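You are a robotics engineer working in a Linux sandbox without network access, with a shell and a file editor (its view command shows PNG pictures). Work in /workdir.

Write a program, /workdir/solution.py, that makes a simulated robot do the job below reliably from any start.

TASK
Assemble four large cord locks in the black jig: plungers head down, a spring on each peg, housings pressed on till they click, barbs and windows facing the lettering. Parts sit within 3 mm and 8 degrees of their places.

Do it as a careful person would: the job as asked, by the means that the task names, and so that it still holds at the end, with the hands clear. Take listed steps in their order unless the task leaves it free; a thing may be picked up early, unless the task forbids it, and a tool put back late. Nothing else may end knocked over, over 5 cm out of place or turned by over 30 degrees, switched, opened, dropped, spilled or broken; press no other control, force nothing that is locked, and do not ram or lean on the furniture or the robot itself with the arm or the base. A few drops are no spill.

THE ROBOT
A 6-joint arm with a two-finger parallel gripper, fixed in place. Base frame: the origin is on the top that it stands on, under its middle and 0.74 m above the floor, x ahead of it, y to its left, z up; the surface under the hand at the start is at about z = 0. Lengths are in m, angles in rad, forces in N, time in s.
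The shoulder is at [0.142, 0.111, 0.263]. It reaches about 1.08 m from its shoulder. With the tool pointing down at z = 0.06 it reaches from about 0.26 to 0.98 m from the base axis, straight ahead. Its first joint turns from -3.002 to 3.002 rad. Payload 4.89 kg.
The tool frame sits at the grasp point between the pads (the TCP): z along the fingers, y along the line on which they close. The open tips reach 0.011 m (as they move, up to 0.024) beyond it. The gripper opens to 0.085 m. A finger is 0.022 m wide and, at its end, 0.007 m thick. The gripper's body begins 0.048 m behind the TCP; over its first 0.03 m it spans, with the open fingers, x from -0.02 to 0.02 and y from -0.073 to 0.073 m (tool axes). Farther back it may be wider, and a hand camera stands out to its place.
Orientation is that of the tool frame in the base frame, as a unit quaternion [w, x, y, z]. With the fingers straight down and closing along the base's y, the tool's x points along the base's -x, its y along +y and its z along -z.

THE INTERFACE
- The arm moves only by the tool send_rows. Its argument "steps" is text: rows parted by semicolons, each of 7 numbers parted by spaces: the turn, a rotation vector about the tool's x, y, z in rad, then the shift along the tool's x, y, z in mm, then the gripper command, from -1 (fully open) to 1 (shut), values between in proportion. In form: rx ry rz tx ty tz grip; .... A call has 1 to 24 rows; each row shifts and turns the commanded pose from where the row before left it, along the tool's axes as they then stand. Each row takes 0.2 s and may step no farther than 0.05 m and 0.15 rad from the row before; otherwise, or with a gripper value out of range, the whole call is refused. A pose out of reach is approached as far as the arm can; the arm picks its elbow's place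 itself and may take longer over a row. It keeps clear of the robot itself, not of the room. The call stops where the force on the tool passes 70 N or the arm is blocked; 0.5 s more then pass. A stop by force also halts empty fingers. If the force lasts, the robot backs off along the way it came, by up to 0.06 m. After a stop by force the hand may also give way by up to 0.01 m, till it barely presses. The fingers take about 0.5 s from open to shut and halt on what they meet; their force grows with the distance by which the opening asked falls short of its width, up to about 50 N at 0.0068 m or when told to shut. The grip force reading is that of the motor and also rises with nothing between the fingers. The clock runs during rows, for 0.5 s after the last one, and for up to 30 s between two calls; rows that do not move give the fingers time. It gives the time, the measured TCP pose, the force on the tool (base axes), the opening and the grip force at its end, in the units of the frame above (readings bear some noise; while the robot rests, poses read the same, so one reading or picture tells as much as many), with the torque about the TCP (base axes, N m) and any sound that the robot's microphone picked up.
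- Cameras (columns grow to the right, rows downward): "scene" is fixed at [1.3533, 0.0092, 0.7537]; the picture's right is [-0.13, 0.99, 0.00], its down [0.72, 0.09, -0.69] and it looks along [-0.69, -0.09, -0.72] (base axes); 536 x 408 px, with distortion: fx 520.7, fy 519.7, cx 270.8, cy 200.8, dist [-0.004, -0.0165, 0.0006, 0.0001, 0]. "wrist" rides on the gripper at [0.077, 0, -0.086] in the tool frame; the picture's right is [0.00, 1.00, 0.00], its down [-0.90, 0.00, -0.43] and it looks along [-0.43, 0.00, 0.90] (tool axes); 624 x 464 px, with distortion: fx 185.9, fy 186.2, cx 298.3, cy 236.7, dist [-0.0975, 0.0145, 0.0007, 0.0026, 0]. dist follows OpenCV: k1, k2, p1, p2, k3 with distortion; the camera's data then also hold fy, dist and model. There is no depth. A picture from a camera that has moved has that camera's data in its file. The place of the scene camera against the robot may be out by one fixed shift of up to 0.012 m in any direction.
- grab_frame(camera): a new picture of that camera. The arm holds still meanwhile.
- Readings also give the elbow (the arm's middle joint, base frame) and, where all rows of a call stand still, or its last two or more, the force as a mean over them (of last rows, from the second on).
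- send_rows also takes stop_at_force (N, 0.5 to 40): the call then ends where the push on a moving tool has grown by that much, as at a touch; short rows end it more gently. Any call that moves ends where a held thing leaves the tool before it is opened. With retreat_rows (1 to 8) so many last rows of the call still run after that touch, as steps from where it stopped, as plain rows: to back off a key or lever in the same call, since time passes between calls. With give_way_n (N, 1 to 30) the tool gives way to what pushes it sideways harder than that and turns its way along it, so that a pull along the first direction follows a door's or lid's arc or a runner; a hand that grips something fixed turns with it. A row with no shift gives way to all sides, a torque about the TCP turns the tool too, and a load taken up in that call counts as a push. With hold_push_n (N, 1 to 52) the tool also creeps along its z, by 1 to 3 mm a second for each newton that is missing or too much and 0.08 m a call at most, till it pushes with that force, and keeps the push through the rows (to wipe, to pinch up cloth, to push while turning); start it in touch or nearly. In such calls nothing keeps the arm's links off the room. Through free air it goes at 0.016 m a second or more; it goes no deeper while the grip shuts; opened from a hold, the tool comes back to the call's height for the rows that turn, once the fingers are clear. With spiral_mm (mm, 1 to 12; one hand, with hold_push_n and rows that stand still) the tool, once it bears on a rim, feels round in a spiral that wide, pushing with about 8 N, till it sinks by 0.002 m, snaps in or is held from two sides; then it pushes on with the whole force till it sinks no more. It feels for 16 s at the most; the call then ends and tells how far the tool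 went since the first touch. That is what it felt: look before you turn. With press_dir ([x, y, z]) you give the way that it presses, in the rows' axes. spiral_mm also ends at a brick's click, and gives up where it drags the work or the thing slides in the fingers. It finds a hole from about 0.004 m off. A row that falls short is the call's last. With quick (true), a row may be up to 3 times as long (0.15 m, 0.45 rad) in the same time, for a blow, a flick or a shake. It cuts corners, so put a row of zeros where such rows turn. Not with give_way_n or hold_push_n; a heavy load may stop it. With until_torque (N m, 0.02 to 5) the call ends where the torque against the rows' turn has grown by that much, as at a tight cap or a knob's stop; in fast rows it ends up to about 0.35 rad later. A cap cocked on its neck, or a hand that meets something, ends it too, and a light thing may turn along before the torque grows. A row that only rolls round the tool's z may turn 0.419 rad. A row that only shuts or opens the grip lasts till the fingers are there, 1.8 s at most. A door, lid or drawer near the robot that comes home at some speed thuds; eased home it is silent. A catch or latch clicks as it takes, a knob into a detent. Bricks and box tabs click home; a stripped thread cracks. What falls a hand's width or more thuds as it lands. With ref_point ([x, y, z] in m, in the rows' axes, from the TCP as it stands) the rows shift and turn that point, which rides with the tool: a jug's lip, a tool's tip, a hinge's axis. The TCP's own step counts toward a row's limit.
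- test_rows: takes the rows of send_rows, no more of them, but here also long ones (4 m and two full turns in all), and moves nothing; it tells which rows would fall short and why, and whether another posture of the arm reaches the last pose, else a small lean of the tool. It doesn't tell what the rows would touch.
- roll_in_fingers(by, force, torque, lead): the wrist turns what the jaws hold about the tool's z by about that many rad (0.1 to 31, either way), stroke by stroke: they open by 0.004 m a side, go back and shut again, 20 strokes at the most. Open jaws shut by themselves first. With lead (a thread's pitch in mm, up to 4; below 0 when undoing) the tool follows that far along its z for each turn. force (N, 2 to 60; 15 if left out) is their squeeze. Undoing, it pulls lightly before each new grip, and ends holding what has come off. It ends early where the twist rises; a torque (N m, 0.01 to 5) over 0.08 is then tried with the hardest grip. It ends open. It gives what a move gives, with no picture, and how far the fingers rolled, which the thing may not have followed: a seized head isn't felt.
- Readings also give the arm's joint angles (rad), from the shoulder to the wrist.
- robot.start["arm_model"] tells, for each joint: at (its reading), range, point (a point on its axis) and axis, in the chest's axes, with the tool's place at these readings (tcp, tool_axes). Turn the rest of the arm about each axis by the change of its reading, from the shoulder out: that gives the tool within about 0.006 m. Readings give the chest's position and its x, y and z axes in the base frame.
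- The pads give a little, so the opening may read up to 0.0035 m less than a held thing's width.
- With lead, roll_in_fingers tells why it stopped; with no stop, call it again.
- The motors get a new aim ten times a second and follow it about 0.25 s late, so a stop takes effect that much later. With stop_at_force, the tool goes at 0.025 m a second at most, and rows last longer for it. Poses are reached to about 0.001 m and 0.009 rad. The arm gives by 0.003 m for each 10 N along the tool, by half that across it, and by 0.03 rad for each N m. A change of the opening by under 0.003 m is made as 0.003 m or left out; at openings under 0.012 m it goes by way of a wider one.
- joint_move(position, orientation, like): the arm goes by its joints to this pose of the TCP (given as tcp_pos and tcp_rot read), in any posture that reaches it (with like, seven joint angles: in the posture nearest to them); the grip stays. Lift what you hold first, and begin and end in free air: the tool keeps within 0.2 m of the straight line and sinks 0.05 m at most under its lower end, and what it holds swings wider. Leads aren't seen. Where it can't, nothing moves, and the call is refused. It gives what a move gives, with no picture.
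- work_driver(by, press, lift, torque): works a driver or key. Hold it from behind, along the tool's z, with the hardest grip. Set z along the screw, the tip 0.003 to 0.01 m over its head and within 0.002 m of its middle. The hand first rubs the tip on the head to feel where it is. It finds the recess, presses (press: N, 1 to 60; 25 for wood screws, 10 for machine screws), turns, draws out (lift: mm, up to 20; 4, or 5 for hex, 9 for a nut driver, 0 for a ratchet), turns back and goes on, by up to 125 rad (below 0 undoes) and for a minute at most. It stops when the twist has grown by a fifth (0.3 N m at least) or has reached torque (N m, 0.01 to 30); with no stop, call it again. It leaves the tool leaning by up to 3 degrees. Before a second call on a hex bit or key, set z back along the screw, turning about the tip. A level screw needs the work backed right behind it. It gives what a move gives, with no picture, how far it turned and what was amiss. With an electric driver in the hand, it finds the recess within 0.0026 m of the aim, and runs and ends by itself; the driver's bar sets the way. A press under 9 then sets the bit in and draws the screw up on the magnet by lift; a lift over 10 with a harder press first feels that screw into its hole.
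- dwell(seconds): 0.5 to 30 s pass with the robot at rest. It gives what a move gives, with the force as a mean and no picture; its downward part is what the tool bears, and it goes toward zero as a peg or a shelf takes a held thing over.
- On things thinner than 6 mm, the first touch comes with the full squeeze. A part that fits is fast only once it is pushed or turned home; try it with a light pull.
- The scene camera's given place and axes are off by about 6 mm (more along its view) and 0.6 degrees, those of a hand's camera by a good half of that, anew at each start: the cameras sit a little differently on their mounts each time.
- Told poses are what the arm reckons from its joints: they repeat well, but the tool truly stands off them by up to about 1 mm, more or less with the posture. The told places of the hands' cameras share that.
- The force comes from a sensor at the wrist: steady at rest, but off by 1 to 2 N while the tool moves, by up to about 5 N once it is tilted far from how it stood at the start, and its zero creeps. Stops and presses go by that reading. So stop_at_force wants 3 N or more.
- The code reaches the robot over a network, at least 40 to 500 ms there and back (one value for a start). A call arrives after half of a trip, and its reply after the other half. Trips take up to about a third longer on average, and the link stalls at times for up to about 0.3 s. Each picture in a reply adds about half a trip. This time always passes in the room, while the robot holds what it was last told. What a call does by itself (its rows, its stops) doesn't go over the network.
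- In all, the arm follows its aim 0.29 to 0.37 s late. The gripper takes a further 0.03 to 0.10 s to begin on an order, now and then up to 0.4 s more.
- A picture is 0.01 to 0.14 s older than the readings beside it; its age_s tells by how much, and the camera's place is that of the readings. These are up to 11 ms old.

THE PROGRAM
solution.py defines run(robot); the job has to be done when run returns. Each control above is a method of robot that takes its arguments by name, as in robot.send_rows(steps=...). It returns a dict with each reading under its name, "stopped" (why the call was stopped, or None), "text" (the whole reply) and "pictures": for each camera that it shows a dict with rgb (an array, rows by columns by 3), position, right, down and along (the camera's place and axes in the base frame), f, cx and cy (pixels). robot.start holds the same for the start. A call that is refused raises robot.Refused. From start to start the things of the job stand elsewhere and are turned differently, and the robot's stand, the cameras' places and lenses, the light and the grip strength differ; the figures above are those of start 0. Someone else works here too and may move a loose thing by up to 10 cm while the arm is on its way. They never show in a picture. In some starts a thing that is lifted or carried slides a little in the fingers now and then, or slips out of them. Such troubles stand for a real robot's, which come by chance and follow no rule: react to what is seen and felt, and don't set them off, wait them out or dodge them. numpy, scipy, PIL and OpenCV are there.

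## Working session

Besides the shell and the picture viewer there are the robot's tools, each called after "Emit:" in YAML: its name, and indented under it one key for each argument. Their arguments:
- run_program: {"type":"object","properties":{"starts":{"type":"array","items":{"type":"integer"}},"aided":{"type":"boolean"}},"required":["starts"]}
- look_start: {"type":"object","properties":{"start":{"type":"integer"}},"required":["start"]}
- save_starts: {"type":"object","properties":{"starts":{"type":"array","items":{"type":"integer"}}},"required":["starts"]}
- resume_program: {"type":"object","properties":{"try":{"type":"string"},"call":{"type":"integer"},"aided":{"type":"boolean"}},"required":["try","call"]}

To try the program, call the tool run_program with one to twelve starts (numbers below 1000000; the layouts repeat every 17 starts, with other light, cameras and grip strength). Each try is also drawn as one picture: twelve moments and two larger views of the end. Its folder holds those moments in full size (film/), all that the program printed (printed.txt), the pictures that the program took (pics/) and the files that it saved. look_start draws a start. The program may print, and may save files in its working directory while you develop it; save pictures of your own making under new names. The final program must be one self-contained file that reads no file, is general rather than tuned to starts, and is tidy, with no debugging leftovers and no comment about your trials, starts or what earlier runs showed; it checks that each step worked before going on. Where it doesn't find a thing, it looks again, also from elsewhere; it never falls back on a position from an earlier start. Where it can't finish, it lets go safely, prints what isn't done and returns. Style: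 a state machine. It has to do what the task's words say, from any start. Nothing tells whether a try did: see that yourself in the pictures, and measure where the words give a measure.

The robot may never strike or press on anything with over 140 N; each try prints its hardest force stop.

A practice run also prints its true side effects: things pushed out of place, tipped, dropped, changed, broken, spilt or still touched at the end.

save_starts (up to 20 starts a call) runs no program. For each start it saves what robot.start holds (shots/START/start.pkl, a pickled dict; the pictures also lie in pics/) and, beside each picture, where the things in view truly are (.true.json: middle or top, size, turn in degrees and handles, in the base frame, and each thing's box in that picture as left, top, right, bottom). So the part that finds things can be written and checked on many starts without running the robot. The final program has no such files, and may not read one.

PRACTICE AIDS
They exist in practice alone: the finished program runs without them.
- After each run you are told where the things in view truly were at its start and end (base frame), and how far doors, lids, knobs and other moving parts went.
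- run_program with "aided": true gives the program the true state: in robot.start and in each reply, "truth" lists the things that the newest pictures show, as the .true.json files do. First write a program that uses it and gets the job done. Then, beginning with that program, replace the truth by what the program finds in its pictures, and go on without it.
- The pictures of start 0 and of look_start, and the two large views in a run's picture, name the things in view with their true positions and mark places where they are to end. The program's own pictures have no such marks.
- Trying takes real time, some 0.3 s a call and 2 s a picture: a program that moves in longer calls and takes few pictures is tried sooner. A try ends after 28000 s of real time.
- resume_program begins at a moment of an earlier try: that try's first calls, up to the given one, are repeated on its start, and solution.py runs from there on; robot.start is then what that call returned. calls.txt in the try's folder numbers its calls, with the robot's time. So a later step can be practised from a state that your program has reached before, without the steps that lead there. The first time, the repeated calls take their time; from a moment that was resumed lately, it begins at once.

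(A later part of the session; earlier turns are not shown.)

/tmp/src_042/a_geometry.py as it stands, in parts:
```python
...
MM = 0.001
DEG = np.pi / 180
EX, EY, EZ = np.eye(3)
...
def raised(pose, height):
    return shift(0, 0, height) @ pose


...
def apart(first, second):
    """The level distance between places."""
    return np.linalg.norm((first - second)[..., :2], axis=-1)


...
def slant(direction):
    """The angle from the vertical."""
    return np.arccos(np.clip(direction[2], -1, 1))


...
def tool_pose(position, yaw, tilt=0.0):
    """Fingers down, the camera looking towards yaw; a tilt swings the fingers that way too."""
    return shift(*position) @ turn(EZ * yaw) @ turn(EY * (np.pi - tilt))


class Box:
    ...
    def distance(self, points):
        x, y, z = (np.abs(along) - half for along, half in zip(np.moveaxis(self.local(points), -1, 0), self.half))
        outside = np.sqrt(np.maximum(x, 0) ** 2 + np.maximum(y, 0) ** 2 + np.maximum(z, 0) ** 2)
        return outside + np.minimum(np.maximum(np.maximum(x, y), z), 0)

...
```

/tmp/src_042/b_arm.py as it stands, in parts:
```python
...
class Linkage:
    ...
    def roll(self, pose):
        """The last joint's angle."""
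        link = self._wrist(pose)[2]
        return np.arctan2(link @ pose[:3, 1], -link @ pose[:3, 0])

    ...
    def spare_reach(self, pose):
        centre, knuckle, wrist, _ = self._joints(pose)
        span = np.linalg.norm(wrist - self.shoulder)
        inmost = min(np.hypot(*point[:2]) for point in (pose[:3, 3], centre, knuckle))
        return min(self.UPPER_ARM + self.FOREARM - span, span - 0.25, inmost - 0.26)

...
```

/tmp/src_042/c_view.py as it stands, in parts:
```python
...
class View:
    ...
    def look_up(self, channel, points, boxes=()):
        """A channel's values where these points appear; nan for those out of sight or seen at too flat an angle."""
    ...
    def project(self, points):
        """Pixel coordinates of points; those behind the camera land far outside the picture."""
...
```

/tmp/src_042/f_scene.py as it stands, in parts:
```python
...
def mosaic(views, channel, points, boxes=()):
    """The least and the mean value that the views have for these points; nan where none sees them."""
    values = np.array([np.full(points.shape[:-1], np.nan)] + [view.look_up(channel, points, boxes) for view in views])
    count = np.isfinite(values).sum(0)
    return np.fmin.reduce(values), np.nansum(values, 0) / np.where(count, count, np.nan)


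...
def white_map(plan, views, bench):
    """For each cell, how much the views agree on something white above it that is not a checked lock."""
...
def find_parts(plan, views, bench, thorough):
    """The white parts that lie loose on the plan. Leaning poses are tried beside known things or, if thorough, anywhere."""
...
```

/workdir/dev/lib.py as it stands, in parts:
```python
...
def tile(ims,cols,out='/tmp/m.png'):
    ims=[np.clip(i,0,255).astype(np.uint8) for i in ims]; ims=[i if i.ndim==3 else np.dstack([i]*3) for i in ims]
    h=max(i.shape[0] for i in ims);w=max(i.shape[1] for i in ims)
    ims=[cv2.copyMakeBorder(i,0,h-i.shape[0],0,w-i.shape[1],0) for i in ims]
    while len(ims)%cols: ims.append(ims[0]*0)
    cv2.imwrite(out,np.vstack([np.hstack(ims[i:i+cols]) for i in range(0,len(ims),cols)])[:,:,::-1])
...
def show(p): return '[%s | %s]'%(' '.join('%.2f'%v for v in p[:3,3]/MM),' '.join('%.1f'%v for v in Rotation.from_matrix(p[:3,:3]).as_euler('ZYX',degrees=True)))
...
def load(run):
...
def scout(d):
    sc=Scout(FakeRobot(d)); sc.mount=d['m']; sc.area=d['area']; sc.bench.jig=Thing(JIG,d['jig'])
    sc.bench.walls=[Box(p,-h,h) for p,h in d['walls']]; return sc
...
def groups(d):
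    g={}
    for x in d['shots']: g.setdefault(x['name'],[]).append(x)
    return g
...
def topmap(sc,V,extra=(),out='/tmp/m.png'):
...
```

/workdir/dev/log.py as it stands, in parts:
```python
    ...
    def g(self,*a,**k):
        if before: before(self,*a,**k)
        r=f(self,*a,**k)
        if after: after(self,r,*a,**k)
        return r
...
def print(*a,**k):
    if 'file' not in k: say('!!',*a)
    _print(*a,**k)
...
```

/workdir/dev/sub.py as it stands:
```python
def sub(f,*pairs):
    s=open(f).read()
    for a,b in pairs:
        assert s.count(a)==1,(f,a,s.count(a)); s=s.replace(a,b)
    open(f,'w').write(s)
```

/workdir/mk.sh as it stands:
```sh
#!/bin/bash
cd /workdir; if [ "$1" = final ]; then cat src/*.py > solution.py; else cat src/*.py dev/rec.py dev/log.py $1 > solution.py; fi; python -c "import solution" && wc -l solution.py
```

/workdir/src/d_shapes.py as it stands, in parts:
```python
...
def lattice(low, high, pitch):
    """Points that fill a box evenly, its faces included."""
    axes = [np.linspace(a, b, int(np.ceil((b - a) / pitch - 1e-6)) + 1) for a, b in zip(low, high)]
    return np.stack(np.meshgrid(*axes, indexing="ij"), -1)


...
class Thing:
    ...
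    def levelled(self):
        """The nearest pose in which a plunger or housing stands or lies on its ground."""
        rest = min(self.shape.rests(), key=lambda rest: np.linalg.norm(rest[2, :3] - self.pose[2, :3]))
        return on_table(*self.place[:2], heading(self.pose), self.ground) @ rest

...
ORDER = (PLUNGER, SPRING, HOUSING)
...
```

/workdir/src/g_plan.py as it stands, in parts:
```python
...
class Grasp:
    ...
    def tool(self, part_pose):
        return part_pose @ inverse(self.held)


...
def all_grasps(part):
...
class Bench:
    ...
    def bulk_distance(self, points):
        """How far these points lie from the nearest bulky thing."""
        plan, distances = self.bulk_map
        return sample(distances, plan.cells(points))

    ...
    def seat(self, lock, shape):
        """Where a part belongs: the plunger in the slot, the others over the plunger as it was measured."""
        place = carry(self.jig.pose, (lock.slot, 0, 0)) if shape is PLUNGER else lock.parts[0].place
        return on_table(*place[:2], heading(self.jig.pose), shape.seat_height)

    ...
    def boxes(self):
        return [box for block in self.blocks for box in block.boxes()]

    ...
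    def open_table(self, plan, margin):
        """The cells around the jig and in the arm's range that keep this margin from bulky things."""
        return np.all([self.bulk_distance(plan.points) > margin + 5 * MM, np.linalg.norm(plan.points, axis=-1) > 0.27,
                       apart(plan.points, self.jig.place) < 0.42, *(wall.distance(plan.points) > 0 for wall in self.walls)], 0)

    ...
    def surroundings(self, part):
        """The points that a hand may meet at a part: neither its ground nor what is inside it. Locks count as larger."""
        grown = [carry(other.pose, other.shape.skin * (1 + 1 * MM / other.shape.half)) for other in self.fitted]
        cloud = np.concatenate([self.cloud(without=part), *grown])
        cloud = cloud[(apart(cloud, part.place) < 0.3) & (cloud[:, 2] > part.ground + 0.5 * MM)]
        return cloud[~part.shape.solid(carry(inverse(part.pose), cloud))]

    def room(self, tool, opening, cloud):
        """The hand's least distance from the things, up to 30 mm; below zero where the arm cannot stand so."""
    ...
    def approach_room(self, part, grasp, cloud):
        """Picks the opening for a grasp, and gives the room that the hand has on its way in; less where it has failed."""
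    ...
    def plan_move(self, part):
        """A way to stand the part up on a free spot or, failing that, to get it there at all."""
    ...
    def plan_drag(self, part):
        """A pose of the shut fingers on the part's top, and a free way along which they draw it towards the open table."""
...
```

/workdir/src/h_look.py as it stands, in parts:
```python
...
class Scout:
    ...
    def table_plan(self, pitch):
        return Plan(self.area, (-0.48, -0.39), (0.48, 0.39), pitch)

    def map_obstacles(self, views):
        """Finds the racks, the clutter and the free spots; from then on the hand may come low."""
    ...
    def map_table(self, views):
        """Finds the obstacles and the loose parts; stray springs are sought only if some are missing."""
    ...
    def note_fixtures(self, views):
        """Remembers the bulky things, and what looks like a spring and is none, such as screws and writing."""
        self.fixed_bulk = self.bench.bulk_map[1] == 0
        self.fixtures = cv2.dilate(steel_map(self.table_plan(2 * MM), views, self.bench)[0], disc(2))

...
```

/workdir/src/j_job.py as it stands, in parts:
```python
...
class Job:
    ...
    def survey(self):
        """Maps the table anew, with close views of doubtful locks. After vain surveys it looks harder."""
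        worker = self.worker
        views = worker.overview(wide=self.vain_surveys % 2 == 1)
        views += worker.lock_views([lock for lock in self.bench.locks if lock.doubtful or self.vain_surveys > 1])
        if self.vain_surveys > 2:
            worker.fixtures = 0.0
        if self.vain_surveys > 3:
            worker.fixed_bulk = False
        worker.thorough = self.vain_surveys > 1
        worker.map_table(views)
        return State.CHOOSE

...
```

View /tmp/m.png

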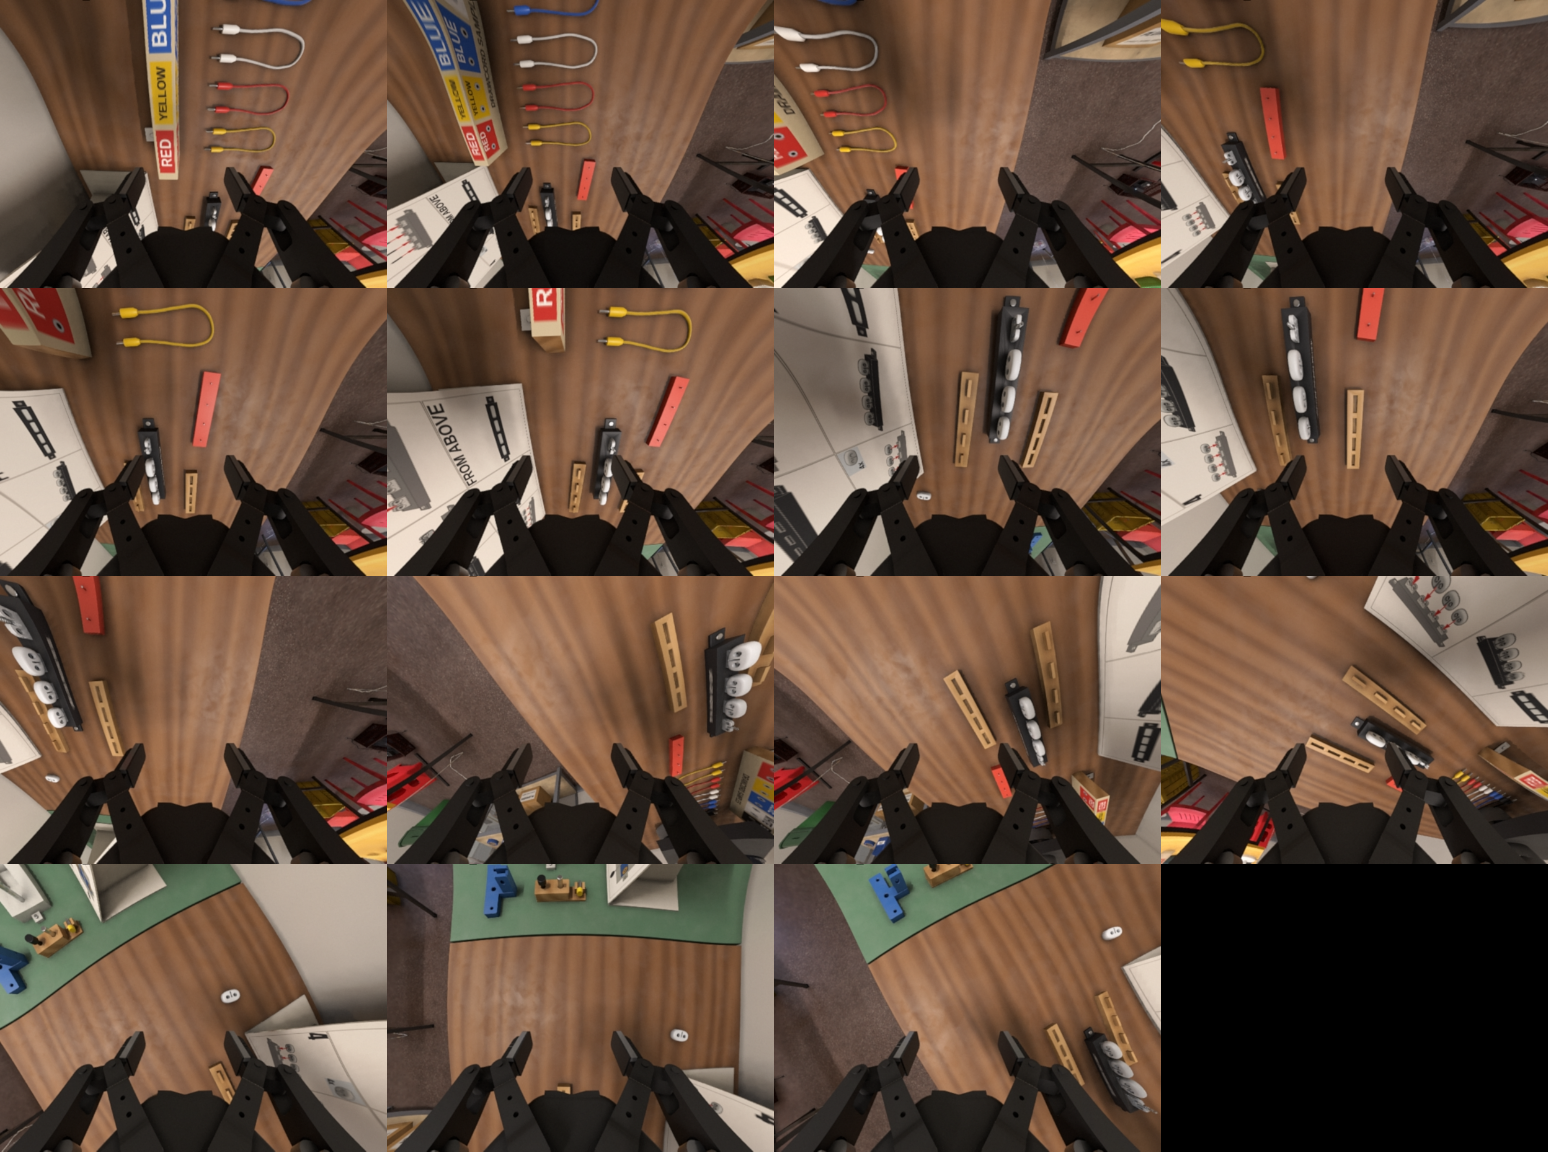

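```bash
cd /workdir && cat src/f_scene.py
```

```text
# ---------------------------------------------------------------- finding things on the table

def mosaic(views, channel, points, boxes=()):
    """The least and the mean value that the views have for these points; nan where none sees them."""
    values = np.array([np.full(points.shape[:-1], np.nan)] + [view.look_up(channel, points, boxes) for view in views])
    count = np.isfinite(values).sum(0)
    return np.fmin.reduce(values), np.nansum(values, 0) / np.where(count, count, np.nan)


def find_bars(block, plan, views, yaws, count=1):
    """The places on the plan that a long block's colour fills best, each with how well."""
    image = ramp(np.nan_to_num(mosaic(views, block.colour, plan.at(block.size[2] - 2 * MM))[1]), *block.tone)
    if block.colour == "wood":
        image *= ramp(np.nan_to_num(mosaic(views, "white", plan.at(block.size[2]))[1]), 0.5, 0.3)
        image *= ramp(np.nan_to_num(mosaic(views, "wood", plan.at(block.size[2]))[1]), 1.2, 0.9)
    length, width = block.size[:2]
    scores = []
    for yaw in yaws:
        inner = plan.bar_mean(image, yaw, length, width)
        sides = (plan.bar_mean(image, yaw, length, width + 0.024) * (width + 0.024) - inner * width) / 0.024
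        ends = (plan.bar_mean(image, yaw, length + 0.06, width) * (length + 0.06) - inner * length) / 0.06
        scores.append(inner - 0.7 * sides - 0.3 * ends)
    best, which = np.max(scores, 0), np.argmax(scores, 0)
    found = []
    for _ in range(count):
        cell = np.unravel_index(best.argmax(), best.shape)
        pose = on_table(*plan.points[cell][:2], yaws[which[cell]])
        found.append((best[cell], pose))
        best[Box(pose, (-length, -width, -1), (length, width, 1)).distance(plan.points) < 0] = 0
    return found


def fit_block(block, pose, views, boxes=()):
    return fit_pose(block, pose, views, spread_of(10, 0.1, 0.05, 5), (6, 4, 3, 2, 1.5, 1.5), boxes)


def measure_wooden_rack(pose, views, boxes):
    """Whichever of the wooden racks fits best near a rough pose."""
    def best(starts):
        return max((fit_block(block, start, views, boxes) for block, start in starts), key=lambda rack: rack.agreement)

    pose = best((PLUNGER_RACK, pose @ on_table(0, y * MM, yaw * DEG)) for y, yaw in product((-8, 0, 8), (-4, 4))).pose
    return best(product((PLUNGER_RACK, HOUSING_RACK), [pose @ shift(x * MM) for x in (-24, -12, 0, 12, 24)]))


def find_racks(plan, views, boxes):
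    yaws = np.arange(0, 180, 3) * DEG
    red = [fit_block(SPRING_RACK, pose, views, boxes) for score, pose in find_bars(SPRING_RACK, plan, views, yaws) if score > 0.4]
    return red + [measure_wooden_rack(pose, views, boxes)
                  for score, pose in find_bars(PLUNGER_RACK, plan, views, yaws, count=2) if score > 0.2]


def covered_table(plan, views):
    """The cells where no view shows bare table."""
    foreign = np.nan_to_num(mosaic(views, "foreign", plan.at(0))[0], nan=2.0)
    return cv2.medianBlur(foreign.astype(np.float32), 3) > 0.9


def broad(mask, plan, radius):
    """Those patches of a mask that a disc fits into, small gaps aside."""
    mask = cv2.morphologyEx(mask.astype(np.uint8), cv2.MORPH_CLOSE, disc(4 * MM / plan.pitch))
    return cv2.morphologyEx(mask, cv2.MORPH_OPEN, disc(radius / plan.pitch)) > 0


def find_leaflet(plan, views, near):
    """Boxes for the leaning board and the wall behind it; its foot is the edge of a broad pale patch near a point."""
    pale = broad(np.nan_to_num(mosaic(views, "white", plan.at(0))[0]) > 0.35, plan, 12 * MM)
    feet = []
    for contour in cv2.findContours(pale.astype(np.uint8), cv2.RETR_EXTERNAL, cv2.CHAIN_APPROX_NONE)[0]:
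        if cv2.contourArea(contour) * plan.pitch ** 2 > 0.015:
            rim = plan.points[contour[:, 0, 1], contour[:, 0, 0]]
            for yaw in np.arange(0, 360, 1) * DEG:
                pose = on_table(*near[:2], yaw)
                x, y, _ = carry(inverse(pose), rim).T
                foot = np.percentile(x, 5)
                on_foot = np.abs(x - foot) < 4 * MM
                if foot > 0.03 and np.median(x) - foot < 0.25:
                    feet.append((np.sum(on_foot) * np.exp(-foot / 0.2), pose @ shift(np.median(x[on_foot])), y[on_foot]))
    if not feet:
        return []
    _, pose, along = max(feet, key=lambda foot: foot[0])
    spare = 0.015 + max(0.42 - np.ptp(along), 0)
    return [Box(pose @ turn(-EY * 61 * DEG), (0, along.min() - spare, -0.1), (0.31, along.max() + spare, 0)),
            Box(pose, (0.19, -2, -1), (1, 2, 2))]


def find_clutter(plan, views, blocks, walls, known_bulk):
    """Points that fill the space of unknown things, the cells that are bare, and the cells that bulky things take.

    What is not seen, on the plan or around it, counts as taken by something bulky.
    """
    covered = covered_table(plan, views) | known_bulk
    unknown = covered & ~np.any([plan.footprint(block.points(), 5 * MM) for block in blocks], 0)
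    bulky = plan.grown(broad(unknown, plan, 24 * MM), 12 * MM) & unknown | known_bulk
    tall = plan.grown(bulky, 6 * MM)
    for wall in walls:
        tall &= ~plan.footprint(wall.corners(), 18 * MM)
    rim = tall & plan.grown(~tall, 4 * MM)
    sparse = np.zeros(plan.shape, bool)
    sparse[::4, ::4] = True
    points = [plan.at(0.012)[unknown & ~plan.grown(bulky, 6 * MM)], plan.at(0.085)[tall & sparse]]
    points += [plan.at(height)[rim] for height in np.arange(0.013, 0.086, 0.018)]
    around = lattice(plan.low - 0.2, 0.2 - plan.low, 0.015)
    points.append(carry(plan.pose, np.insert(around[(np.abs(around) > -plan.low).any(-1)], 2, 0.085, 1)))
    return np.concatenate(points), ~covered, bulky


def lettering_contrast(jig, views):
    """How much more the jig's -y side than its +y side bears a pale line of writing, with black above and below it."""
    contrasts = []
    for side in (-1, 1):
        face = carry(jig.pose, lattice((-0.06, side * JIG.size[1] / 2, 0.002), (0.06, side * JIG.size[1] / 2, 0.018), 1 * MM))
        lights = [view.look_up("light", face)[:, 0] for view in views if side * unit(view.eye - jig.place) @ jig.pose[:3, 1] > 0.3]
        lines = [np.log(light[:, 5:11].mean(1) / np.maximum(light[:, :2].mean(1), light[:, 14:].mean(1))) for light in lights]
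        contrasts.append(max([np.nanmedian(line) for line in lines if np.isfinite(line).mean() > 0.5], default=0.15))
    return contrasts[0] - contrasts[1]


def slot_offset(jig, views):
    """How far along the jig its dark slots lie from where its outline puts them."""
    shifts = np.arange(-7, 7, 0.1) * MM
    band = lattice((0.6, -2, 0), (2.2, 2, 0), 0.8).reshape(-1, 3) * MM
    contrasts = []
    for view, slot, end in product(views, SLOTS, (-1, 1)):
        edge = np.c_[slot + end * SLOT_LENGTH / 2 + shifts, 0 * shifts, 0 * shifts + JIG.size[2]][:, None]
        outer, inner = (view.look_up("light", carry(jig.pose, edge + band * (side, 1, 1))) for side in (end, -end))
        contrasts.append(np.clip(np.log((outer.mean(1) + 0.02) / (inner.mean(1) + 0.02)), -0.5, 0.5))
    return shifts[np.nansum(contrasts, 0).argmax()]


def orientations(shape):
    """Ways that a part can stand or lie on a level top, and ways that it can lean on something."""
    yaws = np.arange(0, 360, 12) * DEG
    level = [turn(EZ * yaw) for yaw in yaws[:15]] + [turn(EZ * yaw) @ turn(EX * np.pi / 2) for yaw in yaws]
    spins = np.arange(0, 360 if shape is PLUNGER else 180, 22.5) * DEG
    leaning = [turn(EZ * yaw) @ turn(EX * (90 - lean) * DEG) @ turn(EY * spin)
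               for lean, count in ((20, 8), (40, 12), (60, 16), (78, 18))
               for yaw in np.arange(count) * 2 * np.pi / count for spin in spins]
    return np.array(level)[:, :3, :3], np.array(leaning)[:, :3, :3]


class WhitePatch:
    """The space around a white speck, with how white the views see each place in it."""
    PITCH = 1.5 * MM

    def __init__(self, centre, ground, views, boxes, others):
        self.centre, self.ground, self.others = centre, ground, others
        self.views = sorted((view for view in views if np.isfinite(view.look_up("speck", centre[None], boxes)[0])),
                            key=lambda view: np.linalg.norm(view.eye - centre))[:6]
        self.low = np.r_[centre[:2] - 48 * MM, ground - 6 * MM]
        self.grid = lattice(self.low, self.low + np.array([96, 96, 57]) * MM, self.PITCH)
        self.boxes = [box for box in boxes if box.distance(centre) < 0.09]
        least, mean = mosaic(self.views, "speck", self.grid, self.boxes)
        self.white = np.nan_to_num((least + mean) / 2, nan=0.25).astype(np.float32)
        for other in others:
            self.white[other.shape.solid(carry(inverse(other.pose), self.grid))] = 0.25
        self.white[self.grid[..., 2] < ground] = 0.25

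    def guesses(self, shape, turns, count):
        """The poses in which the shape is white inside and not outside, the best few that differ."""
        column = self.white[:, :, 4:].max(2)
        near = np.linalg.norm(self.grid[:, :, 0, :2] - self.centre[:2], axis=-1) < 20 * MM
        cells = thinned(np.argwhere(near & (column > 0.5 * column[near].max())), 200)
        strides = np.array(self.white.strides) // self.white.itemsize
        flat, bases = self.white.ravel(), cells @ strides[:2]
        rated = []
        for axes in turns:
            height = self.ground + shape.resting_height(axes)
            core, shell = (np.rint((points @ axes.T + EZ * (height - self.low[2])) / self.PITCH).astype(int) @ strides
                           for points in (shape.core, shape.shell))
            score = flat[bases[:, None] + core].mean(1) - flat[bases[:, None] + shell].mean(1)
            rated.append((score.max(), frame(axes, np.r_[self.grid[(*cells[score.argmax()], 0)][:2], height])))
        chosen = []
        for _, pose in sorted(rated, key=lambda entry: -entry[0])[:12 * count]:
            if all(np.linalg.norm(gap(pose @ flip, other)[3:]) > 25 * DEG for other in chosen for flip in shape.flips):
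                chosen.append(pose)
        return chosen[:count]

    def overlap(self, thing):
        """How well the part's silhouettes and the white in the pictures cover each other."""
        both = either = 0.0
        to_part = inverse(thing.pose)
        for view in self.views[:4]:
            sight = unit(thing.place - view.eye)
            across = unit(np.cross(sight, EX))
            reach = np.linalg.norm(thing.shape.half) + 6 * MM
            window = lattice((-reach,) * 2, (reach,) * 2, reach / 18).reshape(-1, 2)
            points = thing.place + window[np.hypot(*window.T) < reach] @ [across, np.cross(sight, across)]
            white = view.look_up("speck", points)
            inside = thing.shape.covers(carry(to_part, view.eye), carry(to_part, points))
            usable = np.isfinite(white) & ~view.hidden(points, self.boxes)
            for other in self.others:
                if np.linalg.norm(other.place - thing.place) < 0.06:
                    back = inverse(other.pose)
                    usable &= inside | ~other.shape.covers(carry(back, view.eye), carry(back, points))
            both += (white * inside)[usable].sum()
            either += np.maximum(white, inside)[usable].sum()
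        return both / (either + 1)

    def fitted(self, shape, pose, leaning):
        """The part as it fits best near a pose, with a merit between 0 and 1. One view alone proves little."""
        spread = spread_of(4, 2, 25, 25) if leaning else spread_of(5, 0.5, 1, 25)
        thing = fit_pose(shape, pose, self.views, spread, (5, 4, 3, 2, 1.5, 1, 1), self.boxes)
        thing.merit = np.sqrt(thing.agreement * self.overlap(thing)) - 0.04 * leaning - 0.2 * (len(self.views) < 2)
        return thing

    def fits(self, leaning):
        return [self.fitted(shape, pose, leaning) for shape in (PLUNGER, HOUSING)
                for pose in self.guesses(shape, orientations(shape)[leaning], 6 if leaning else 2)]


def white_map(plan, views, bench):
    """For each cell, how much the views agree on something white above it that is not a checked lock."""
    floor, boxes = bench.floor(plan), bench.boxes()
    for view in views:
        view.mark_specks(bench.jig.boxes())
    white = np.zeros(plan.shape, np.float32)
    for height in np.array([3, 7, 13, 20]) * MM:
        level = np.nan_to_num(mosaic(views, "speck", plan.at(floor[..., None] + height), boxes)[0])
        white = np.maximum(white, level * bench.open_table(plan, height))
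    for part in bench.checked:
        white[plan.footprint(part.points(), 6 * MM)] = 0
    return cv2.GaussianBlur(white, (0, 0), 3.5 * MM / plan.pitch)


def find_parts(plan, views, bench, thorough):
    """The white parts that lie loose on the plan. Leaning poses are tried beside known things or, if thorough, anywhere."""
    white, found = white_map(plan, views, bench), []
    for _ in range(24):
        cell = np.unravel_index(white.argmax(), white.shape)
        if white[cell] < 0.2:
            break
        spot = plan.points[cell]
        white[apart(plan.points, spot) < 14 * MM] = 0
        patches = [WhitePatch(spot + EZ * (ground + 0.012), ground, views, bench.boxes(), found + bench.checked)
                   for ground in bench.floors_near(spot, 0.0)]
        patches = [patch for patch in patches if patch.views]
        things = [thing for patch in patches for thing in patch.fits(leaning=False)]
        things += [patch.fitted(part.shape, part.pose, part.off_level() > 2 * MM) for patch in patches[:1] for part in bench.loose
                   if part.shape is not SPRING and apart(part.place, spot) < 14 * MM]
        props = bench.blocks + [part for part in found + bench.loose if part.merit > LIKELY]
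        propped = any(apart(prop.points(), spot).min() < 22 * MM for prop in props)
        if (thorough or propped) and all(thing.merit < 0.78 for thing in things):
            things += [thing for patch in patches for thing in patch.fits(leaning=True)]
        thing = max(things, key=lambda thing: thing.merit, default=None)
        if thing and thing.merit > 0.35:
            found.append(thing)
            white[plan.footprint(thing.points(), 9 * MM)] = 0
    return [thing for thing in found
            if not any(part.shape is thing.shape and apart(part.place, thing.place) < 5 * MM for part in bench.fitted)
            and not any(thing.merit < min(other.merit, LIKELY) and apart(other.place, thing.place) < 14 * MM for other in found)]
```

```bash
cd /workdir && cat > /tmp/a.py <<'E'
exec(open('dev/lib.py').read())
d=load('045_start122'); g=groups(d); sc=scout(d); b=sc.bench
V=[x['view'] for x in g['survey1130']]
sc.map_obstacles(V)
v=V[13]; 
P=lattice((.8,-.6,.007),(1.3,0,.007),.002).reshape(-1,3); uv=v.project(P); k=np.linalg.norm(uv-np.array([680-387,1036-864])/.62,axis=1).argmin(); p=P[k]; print(p,'jig dist',apart(p,b.jig.place),'wall',[w.distance(p) for w in b.walls],'bulk',b.bulk_distance(p))
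print([(show(w.pose),w.half) for w in b.walls]); print('reach',b.linkage.spare_reach(tool_pose(p+EZ*.02,0)))
topmap(sc,V,[(p,(0,0,255))])
E
python /tmp/a.py
```

```text
[ 1.02 -0.34  0.01] jig dist 0.3686168345449997 wall [np.float64(0.06899999999999867), np.float64(0.17799999999999916)] bulk 0.09403125
[('[719.00 -444.88 111.33 | -90.0 -61.0 0.0]', array([0.15, 0.23, 0.05])), ('[700.00 -921.00 500.00 | -90.0 0.0 0.0]', array([0.41, 2.  , 1.5 ]))]
reach -0.08824173394937318
```

```bash
cd /workdir && cat >> /tmp/a.py <<'E'
plan=sc.table_plan(3*MM); w=white_map(plan,V,b); m=apart(plan.points,p)<.03; print('white',w[m].max(), 'open',b.open_table(plan,.007)[m].mean())
for v in V: print(np.round(v.eye,2),v.look_up('speck',p[None],b.boxes()),v.look_up('white',p[None],b.boxes()),v.project(p[None]), np.linalg.norm(v.eye-p).round(2))
E
python /tmp/a.py; cat src/c_view.py | sed -n 30,170p
```

```text
[ 1.02 -0.34  0.01] jig dist 0.3686168345449997 wall [np.float64(0.06899999999999867), np.float64(0.17799999999999916)] bulk 0.09403125
[('[719.00 -444.88 111.33 | -90.0 -61.0 0.0]', array([0.15, 0.23, 0.05])), ('[700.00 -921.00 500.00 | -90.0 0.0 0.0]', array([0.41, 2.  , 1.5 ]))]
reach -0.08824173394937318
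white 0.9999828106001468 open 1.0
[ 0.32 -0.23  0.23] [nan] [nan] [[260.71 413.49]] 0.74
[ 0.32 -0.07  0.27] [nan] [nan] [[213.78 397.13]] 0.79
[0.32 0.12 0.23] [nan] [nan] [[153.13 404.48]] 0.87
[0.5  0.12 0.23] [nan] [nan] [[125.34 375.73]] 0.73
[ 0.5  -0.07  0.23] [nan] [nan] [[191.63 381.58]] 0.63
[ 0.5  -0.23  0.23] [nan] [nan] [[253.53 385.39]] 0.58
[ 0.7  -0.23  0.23] [nan] [nan] [[240.16 334.03]] 0.41
[ 0.7  -0.07  0.23] [nan] [nan] [[163.04 330.02]] 0.47
[0.7  0.12 0.23] [nan] [nan] [[ 83.13 325.3 ]] 0.6
[0.9  0.12 0.23] [nan] [nan] [[-1000. -1000.]] 0.53
[ 0.9  -0.07  0.23] [nan] [nan] [[-1000. -1000.]] 0.37
[ 0.9  -0.23  0.23] [nan] [nan] [[248.96 -32.93]] 0.28
[ 1.05 -0.23  0.27] [1.] [0.85] [[373.37 212.84]] 0.29
[ 1.08 -0.07  0.27] [1.] [1.38] [[472.24 276.94]] 0.38
[1.05 0.12 0.27] [nan] [nan] [[545.93 111.98]] 0.53
        """A mix of the colours that is high on one kind of thing and low on the table, in light or shade."""
        if name not in self._channels:
            red, green, blue = np.moveaxis(self.rgb / self.table.astype(np.float32), -1, 0)
            ratio = self.table[2] / self.table[0]
            self._channels[name] = {
                "white": lambda: (blue - red) * ratio / (1 - ratio),
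                "black": lambda: 1 + (ratio * blue - red) / (1 - ratio),
                "red": lambda: red - green,
                "wood": lambda: 2 * (green - blue),
                "light": lambda: self.rgb.mean(-1) / self.table[0],
                "foreign": lambda: np.hypot((blue - red) / 0.3, (green - 0.6 * red - 0.4 * blue) / 0.06) / (red + 0.1),
            }[name]().astype(np.float32)
        return self._channels[name]

    def hidden(self, points, boxes=()):
        covered = np.zeros(points.shape[:-1], bool)
        for box in (*self.hand, *boxes):
            covered |= box.hides(self.eye, points)
        return covered

    def silhouette(self, boxes):
        """1 in the pixels that the boxes take."""
        rows, columns = self.rgb.shape[:2]
        ends = self.eye + self.rays(np.indices((columns // 3, rows // 3)).T * 3 + 1.0)
        covered = np.any([np.zeros(len(ends), bool)] + [box.hides(self.eye, ends) for box in boxes], 0)
        return cv2.resize(covered.reshape(rows // 3, -1).astype(np.float32), (columns, rows))

    @cached_property
    def unobstructed(self):
        return np.pad(1 - self.silhouette(self.hand)[3:-3, 3:-3], 3)

    def mark_specks(self, grey_boxes):
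        """Makes the channel "speck": white parts, which have to be whiter in front of grey things."""
        grey = cv2.dilate(self.silhouette(grey_boxes), np.ones((3, 3), np.uint8))
        self._channels["speck"] = ramp(without_sheen(self.channel("white")) - 0.45 * grey, 0.05, 0.4)

    def mark_steel(self, known_boxes):
        """Makes the channel "steel": thin grey things on any ground; nan where known things stand."""
        scale = self.focal[0] / self.eye[2]
        white = cv2.GaussianBlur(self.channel("white"), (0, 0), max(0.6, 0.55 * MM * scale))
        steel = ramp(cv2.morphologyEx(white, cv2.MORPH_TOPHAT, disc(5 * MM * scale)), 0.07, 0.25)
        steel = cv2.morphologyEx(steel, cv2.MORPH_CLOSE, disc(1.4 * MM * scale))
        self._channels["steel"] = np.where(self.silhouette(known_boxes) > 0.1, np.float32("nan"), steel)

    def look_up(self, channel, points, boxes=()):
        """A channel's values where these points appear; nan for those out of sight or seen at too flat an angle."""
        uv = self.project(points)
        seen = (sample(self.unobstructed, uv) > 0.9) & (unit(points - self.eye)[..., 2] < -0.5)
        flat = points.reshape(-1, 3)
        low, high = np.array([(column.min(), column.max()) for column in flat.T]).T
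        for box in boxes:
            if box.distance((low + high) / 2) < np.linalg.norm(high - low) / 2 + 0.05:
                seen[seen] = ~box.hides(self.eye, points[seen])
        return np.where(seen, sample(self.channel(channel), uv), np.nan)

    @property
    def pose(self):
        return self.told @ self.mount.offset

    @property
    def eye(self):
        return self.pose[:3, 3]

    def project(self, points):
        """Pixel coordinates of points; those behind the camera land far outside the picture."""
        pose = self.pose
        q = (points - pose[:3, 3]) @ pose[:3, :3]
        depth = np.maximum(q[..., 2], 1e-4)
        x, y = q[..., 0] / depth, q[..., 1] / depth
        r = x * x + y * y
        k1, k2, p1, p2, k3 = self.dist
        gain = 1 + r * (k1 + r * (k2 + r * k3))
        uv = np.stack([x * gain + 2 * p1 * x * y + p2 * (r + 2 * x * x),
                       y * gain + p1 * (r + 2 * y * y) + 2 * p2 * x * y], -1) * self.focal + self.centre
        corner = np.hypot(*self.rgb.shape[:2]) / 2 / self.focal[0]
        uv[r > 2.0 * corner ** 2] = -1000.0
        return uv

    def rays(self, pixels):
        matrix = np.array([[self.focal[0], 0, self.centre[0]], [0, self.focal[1], self.centre[1]], [0, 0, 1]])
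        flat = cv2.undistortPointsIter(np.asarray(pixels, float).reshape(-1, 1, 2), matrix, self.dist,
                                       None, None, (cv2.TERM_CRITERIA_COUNT, 40, 0))[:, 0]
        return unit(np.c_[flat, np.ones(len(flat))] @ self.pose[:3, :3].T)

    def framed(self, uv, margin=3):
        rows, columns = self.rgb.shape[:2]
        return ((uv[..., 0] >= margin) & (uv[..., 0] < columns - margin)
                & (uv[..., 1] >= margin) & (uv[..., 1] < rows - margin))


def sample(image, uv):
    """Bilinear values of an image at pixel coordinates of any shape."""
    flat = uv.reshape(-1, 2).astype(np.float32)
    count = len(flat)
    flat = np.pad(flat, ((0, -count % 1024 + 1024 * (count == 0)), (0, 0))).reshape(-1, 1024, 2)
    values = cv2.remap(image, flat, None, cv2.INTER_LINEAR, borderMode=cv2.BORDER_REPLICATE)
    return values.reshape(-1, *image.shape[2:])[:count].reshape(uv.shape[:-1] + image.shape[2:])


class Plan:
    """A regular grid of points on a level plane."""

    def __init__(self, pose, low, high, pitch):
        self.pose, self.low, self.pitch = pose, np.asarray(low, float), pitch
        x, y = np.meshgrid(np.arange(low[0], high[0], pitch), np.arange(low[1], high[1], pitch))
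        self.shape = x.shape
        self.points = carry(pose, np.stack([x, y, 0 * x], -1))

    def at(self, height):
        return self.points + EZ * height

    def cells(self, points):
        """Column and row of points."""
        return (carry(inverse(self.pose), points)[..., :2] - self.low) / self.pitch

    def grown(self, mask, margin):
        return cv2.dilate(mask.astype(np.uint8), disc(margin / self.pitch)) > 0

    def footprint(self, points, margin):
        """The cells under the convex hull of the points, and within a margin of it."""
        mask = np.zeros(self.shape, np.uint8)
        cv2.fillConvexPoly(mask, cv2.convexHull(np.rint(self.cells(points)).astype(np.int32)), 1)
        return self.grown(mask, margin)

    def bar_mean(self, image, yaw, length, width, along=0.0, across=0.0):
        """For each cell, the mean of the image over a rectangle laid there."""
        reach = int(np.hypot(length / 2 + abs(along), width / 2 + abs(across)) / self.pitch) + 2
        x, y = np.meshgrid(*[np.arange(-reach, reach + 1) * self.pitch] * 2)
        angle = yaw - heading(self.pose)
        a = x * np.cos(angle) + y * np.sin(angle) - along
        b = y * np.cos(angle) - x * np.sin(angle) - across
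        kernel = (np.clip((length / 2 - np.abs(a)) / self.pitch + 0.5, 0, 1)
                  * np.clip((width / 2 - np.abs(b)) / self.pitch + 0.5, 0, 1))
        return cv2.filter2D(image.astype(np.float32), -1, (kernel / kernel.sum()).astype(np.float32),
                            borderType=cv2.BORDER_CONSTANT)


def disc(radius):
    return cv2.getStructuringElement(cv2.MORPH_ELLIPSE, (2 * round(radius) + 1,) * 2)
```

```bash
cd /workdir && cat > /tmp/a.py <<'E'
exec(open('dev/lib.py').read())
d=load('045_start122'); g=groups(d); sc=scout(d); b=sc.bench
for l,k in zip(b.locks,(3,3,3,2)):
    for s in ORDER[:k]: l.parts.append(Thing(s,b.seat(l,s)))
sc.map_obstacles([x['view'] for x in g['calibrate'+[k for k in g if k.startswith('calibrate')][0][9:]]][:8]); fb=b.bulk_map[1]==0
p=np.array([1.02,-.34,.007])
for name in ('survey1076','survey1130','survey1165','survey1208','survey1268'):
  for fixed in (False,fb):
    V=[x['view'] for x in g[name]]; sc.fixed_bulk=fixed
    sc.map_obstacles(V); plan=sc.table_plan(3*MM); w=white_map(plan,V,b); m=apart(plan.points,p)<.03
    print(name,fixed is not False,'white %.2f'%w[m].max(),'bulk',b.bulk_distance(p),[(t.shape.name,round(t.merit,2),np.round(t.place,3)) for t in find_parts(plan,V,b,False)])
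E
python /tmp/a.py
```

```text
survey1076 False white 0.00 bulk 0.0 []
survey1076 True white 0.00 bulk 0.0 []
survey1130 False white 1.00 bulk 0.09796875 [('housing', np.float32(0.89), array([ 1.02, -0.34,  0.01]))]
survey1130 True white 0.00 bulk 0.0 []
survey1165 False white 0.00 bulk 0.0 []
survey1165 True white 0.00 bulk 0.0 []
survey1208 False white 1.00 bulk 0.09796875 [('housing', np.float32(0.88), array([ 1.02, -0.34,  0.01]))]
survey1208 True white 0.01 bulk 0.0 []
survey1268 False white 0.00 bulk 0.0 []
survey1268 True white 0.00 bulk 0.0 []
```

```bash
cd /workdir; cat dev/mkres.py; cat dev/sub.py
```

```text
"""python dev/mkres.py RUN 2,2,2,1 [clicked e.g. 1,1,0,0] -> dev/x_res.py (resume harness starting at SURVEY)"""
import pickle,sys
d=pickle.load(open(f'runs/{sys.argv[1]}/data.pkl','rb')); n=eval(sys.argv[2]); c=eval(sys.argv[3]) if len(sys.argv)>3 else (0,)*4
open('dev/x_res.py','w').write(f'''

def run(robot):
    R=G['R']=Rec(robot); G['log']=open('log.txt','w'); job=Job(R); w=job.worker; b=job.bench; arm=job.arm; G['lead']=0
    w.mount.offset=np.array({d['mount'].tolist()}); b.jig=Thing(JIG,np.array({d['jig'].tolist()})); w.area=np.array({d['area'].tolist()}); w.lowest=.034
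    b.walls=[Box(np.array(p),-np.array(h),np.array(h)) for p,h in {[(p.tolist(),h.tolist()) for p,h in d['walls']]}]
    job.calibrated=True; job.MOST_SETBACKS=8; job.review_due=True; R.ready=True
    arm.opening=FULL_OPENING if arm.width>.08 else round(arm.width,3)
    for l,k,c in zip(b.locks,{n},{c}):
        for s in ORDER[:k]: l.parts.append(Thing(s,b.seat(l,s)))
        l.clicked=bool(c)
    job.find_jig=lambda: State.SURVEY
    if 'EXTRA' in globals(): EXTRA(job)
    try: job.run()
    finally: R.save(mount=w.mount.offset,jig=b.jig.pose,area=w.area,walls=[(x.pose,x.half) for x in b.walls],start={{k:v for k,v in robot.start.items() if k!='pictures'}})
''')
def sub(f,*pairs):
    s=open(f).read()
    for a,b in pairs:
        assert s.count(a)==1,(f,a,s.count(a)); s=s.replace(a,b)
    open(f,'w').write(s)
```

```bash
cd /workdir && python - <<'E'
exec(open('dev/sub.py').read())
sub('src/h_look.py',('''        """Remembers the bulky things, and what looks like a spring and is none, such as screws and writing."""
        self.fixed_bulk = self.bench.bulk_map[1] == 0
''','''        """Remembers the bulky things in view, and what looks like a spring and is none, such as screws and writing."""
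        plan, distances = self.bench.bulk_map
        self.fixed_bulk = (distances == 0) & np.isfinite(mosaic(views, "light", plan.points, self.bench.walls)[0])
'''))
sub('src/j_job.py',("wide=self.vain_surveys % 2 == 1","wide=self.vain_surveys not in (0, 2)"))
sub('dev/mkres.py',("import pickle,sys\n","""import pickle,sys,zlib,base64
exec(open('dev/lib.py').read())
d=load(sys.argv[1]); sc=scout(d); V=[x['view'] for x in d['shots'] if x['name'].startswith('calibrate')][:-7]
sc.map_table(V); sc.note_fixtures(V); MEM=base64.b64encode(zlib.compress(pickle.dumps((sc.fixed_bulk,sc.fixtures.round(2).astype(np.float16))))).decode(); print(len(V),len(MEM)); del d,sc,V
"""),("    job.find_jig=lambda","    import zlib,base64; w.fixed_bulk,w.fixtures=pickle.loads(zlib.decompress(base64.b64decode('{MEM}'))); w.fixtures=w.fixtures.astype(np.float32)\n    job.find_jig=lambda"))
E
cat > /tmp/a.py <<'E'
exec(open('dev/lib.py').read())
d=load('045_start122'); g=groups(d); sc=scout(d); b=sc.bench
V=[x['view'] for x in d['shots'] if x['name'].startswith('calibrate')][:-7]
sc.map_table(V); old=b.bulk_map[1]==0; sc.note_fixtures(V)
for l,k in zip(b.locks,(3,3,3,2)):
    for s in ORDER[:k]: l.parts.append(Thing(s,b.seat(l,s)))
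V=[x['view'] for x in g['survey1130']]; sc.map_table(V); print([(t.shape.name,round(t.merit,2),np.round(t.place,3)) for t in b.loose])
tile([cv2.resize(255*m.astype(np.uint8),None,fx=1.5,fy=1.5) for m in (old,sc.fixed_bulk,b.bulk_map[1]==0)],3)
p=b.loose[0]; p.pose=p.levelled(); t=time.time(); pl=b.plan_move(p); print(time.time()-t, pl and (show(pl[0].tool(p.pose)),show(pl[1])))
E
python /tmp/a.py
```

```text
[('housing', np.float32(0.89), array([ 1.02, -0.34,  0.01]))]
2.803384304046631 None
```

```bash
cd /workdir && cat >> /tmp/a.py <<'E'
print(show(p.pose)); cloud=b.surroundings(p); R=[]
for gr in all_grasps(p):
    tool=gr.tool(p.pose); R.append((b.linkage.spare_reach(tool)/MM,b.linkage.spare_reach(raised(tool,.08))/MM,b.linkage.roll(tool),b.room(tool,gr.width,cloud)/MM,b.approach_room(p,gr,cloud)/MM,slant(-tool[:3,2])/DEG,gr.width/MM))
R=np.array(R); print(R[np.argsort(-R[:,0])][:40:3]); print(R[np.argsort(-R[:,4])][:5])
print(b.plan_drag(p))
E
python /tmp/a.py
```

```text
[('housing', np.float32(0.89), array([ 1.02, -0.34,  0.01]))]
2.8252315521240234 None
[1017.66 -335.73 7.10 | 78.1 0.0 90.0]
[[   59.16    74.34     2.95   -80.29 -1000.      55.      43.2 ]
 [   58.07    72.96     2.95   -79.49 -1000.      55.      43.2 ]
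 [   56.66    71.62     2.95   -80.19 -1000.      55.      43.2 ]
 [   52.23    62.4      2.91   -59.04 -1000.      45.      43.2 ]
 [   51.82    62.02    -0.23   -59.29 -1000.      45.      43.2 ]
 [   50.96    61.04     2.91   -59.02 -1000.      45.      43.2 ]
 [   50.51    60.43    -0.23   -58.5  -1000.      45.      43.2 ]
 [   50.1     60.05    -0.23   -58.75 -1000.      45.      43.2 ]
 [   49.27    59.29    -0.23   -59.26 -1000.      45.      43.2 ]
 [   46.34    56.61    -3.1  -1000.   -1000.      45.      42.58]
 [   39.18    48.36     2.61   -94.24 -1000.      45.      42.58]
 [   34.01    39.62     2.89   -42.06 -1000.      35.      43.2 ]
 [   32.89    38.4     -0.25   -41.92 -1000.      35.      43.2 ]
 [   32.56    38.11    -0.25   -42.18 -1000.      35.      43.2 ]]
[[  -89.06   -93.03    -0.26 -1000.   -1000.       0.      43.2 ]
 [  -89.05   -92.99    -0.26 -1000.   -1000.       0.      43.2 ]
 [  -89.05   -92.9     -0.26 -1000.   -1000.       0.      43.2 ]
 [  -89.04   -92.76    -0.26 -1000.   -1000.       0.      43.2 ]
 [  -92.06   -96.02    -0.26 -1000.   -1000.       0.      43.2 ]]
(array([[-0.58,  0.71,  0.41,  1.01],
       [ 0.58,  0.71, -0.41, -0.33],
       [-0.57,  0.  , -0.82,  0.04],
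       [ 0.  ,  0.  ,  0.  ,  1.  ]]), array([-0.02,  0.04,  0.  ]))
```

View /tmp/m.png

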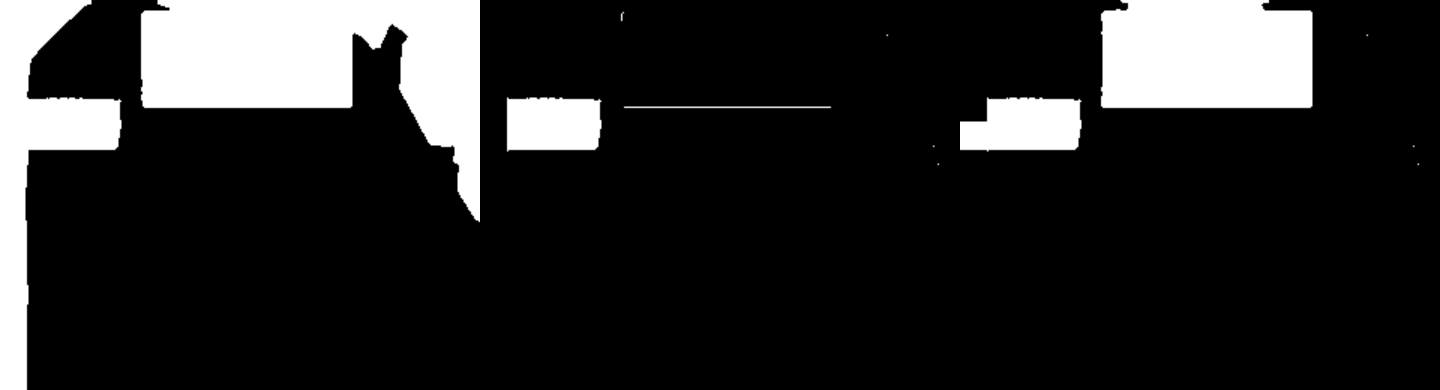

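```bash
cd /workdir && python dev/mkres.py 045_start122 3,3,3,2 1,1,1,0 && ./mk.sh dev/x_res.py
```

```text
8 12528
2549 solution.py
```

Emit:
resume_program:
  try: "runs/045_start122"
  call: 1076
  aided: true

```text
start 122: the program ran to its end; ended at 2373 s after 247 calls; force stops 0; side effects: none; picture: runs/046_start122/film.png
truly, at the start (base frame, m): large lock plunger middle [0.949, 0.012, 0.012], turned 123.0 degrees; large lock plunger middle [0.773, -0.005, 0.012], turned -64.0 degrees; large lock plunger middle [0.774, -0.093, 0.012], turned 145.0 degrees; large lock spring middle [0.542, -0.025, 0.023], turned 174.0 degrees; large lock plunger middle [0.959, -0.204, 0.012], turned 132.0 degrees; large lock spring middle [0.504, -0.021, 0.023], turned 174.0 degrees; large lock housing middle [0.906, -0.202, 0.012], turned 116.0 degrees; large lock housing middle [0.883, -0.166, 0.007], turned 84.0 degrees; large lock housing middle [0.541, -0.141, 0.007], turned 134.0 degrees; large lock housing middle [0.786, -0.284, 0.007], turned -64.0 degrees; red cord tip middle [0.349, -0.164, 0.006], turned 180.0 degrees; yellow cord tip middle [0.394, -0.164, 0.006], turned -180.0 degrees; red cord tip middle [0.308, -0.164, 0.006], turned -180.0 degrees; yellow cord tip middle [0.435, -0.164, 0.006], turned 180.0 degrees; white cord tip middle [0.263, -0.164, 0.006], turned 180.0 degrees; white cord tip middle [0.222, -0.164, 0.006], turned -180.0 degrees
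truly, at the end (base frame, m): large lock housing middle [0.625, -0.145, 0.037], turned -180.0 degrees; large lock housing middle [0.676, -0.145, 0.037], turned -180.0 degrees; large lock housing middle [0.728, -0.145, 0.037], turned -180.0 degrees; large lock housing middle [0.781, -0.145, 0.037], turned 180.0 degrees; plunger rack middle [0.808, -0.05, 0.007], turned 180.0 degrees; spring rack middle [0.561, -0.027, 0.011], turned 174.0 degrees; housing rack middle [0.791, -0.215, 0.011], turned 176.0 degrees; leaflet middle [0.713, -0.419, 0.133], turned 180.0 degrees
```

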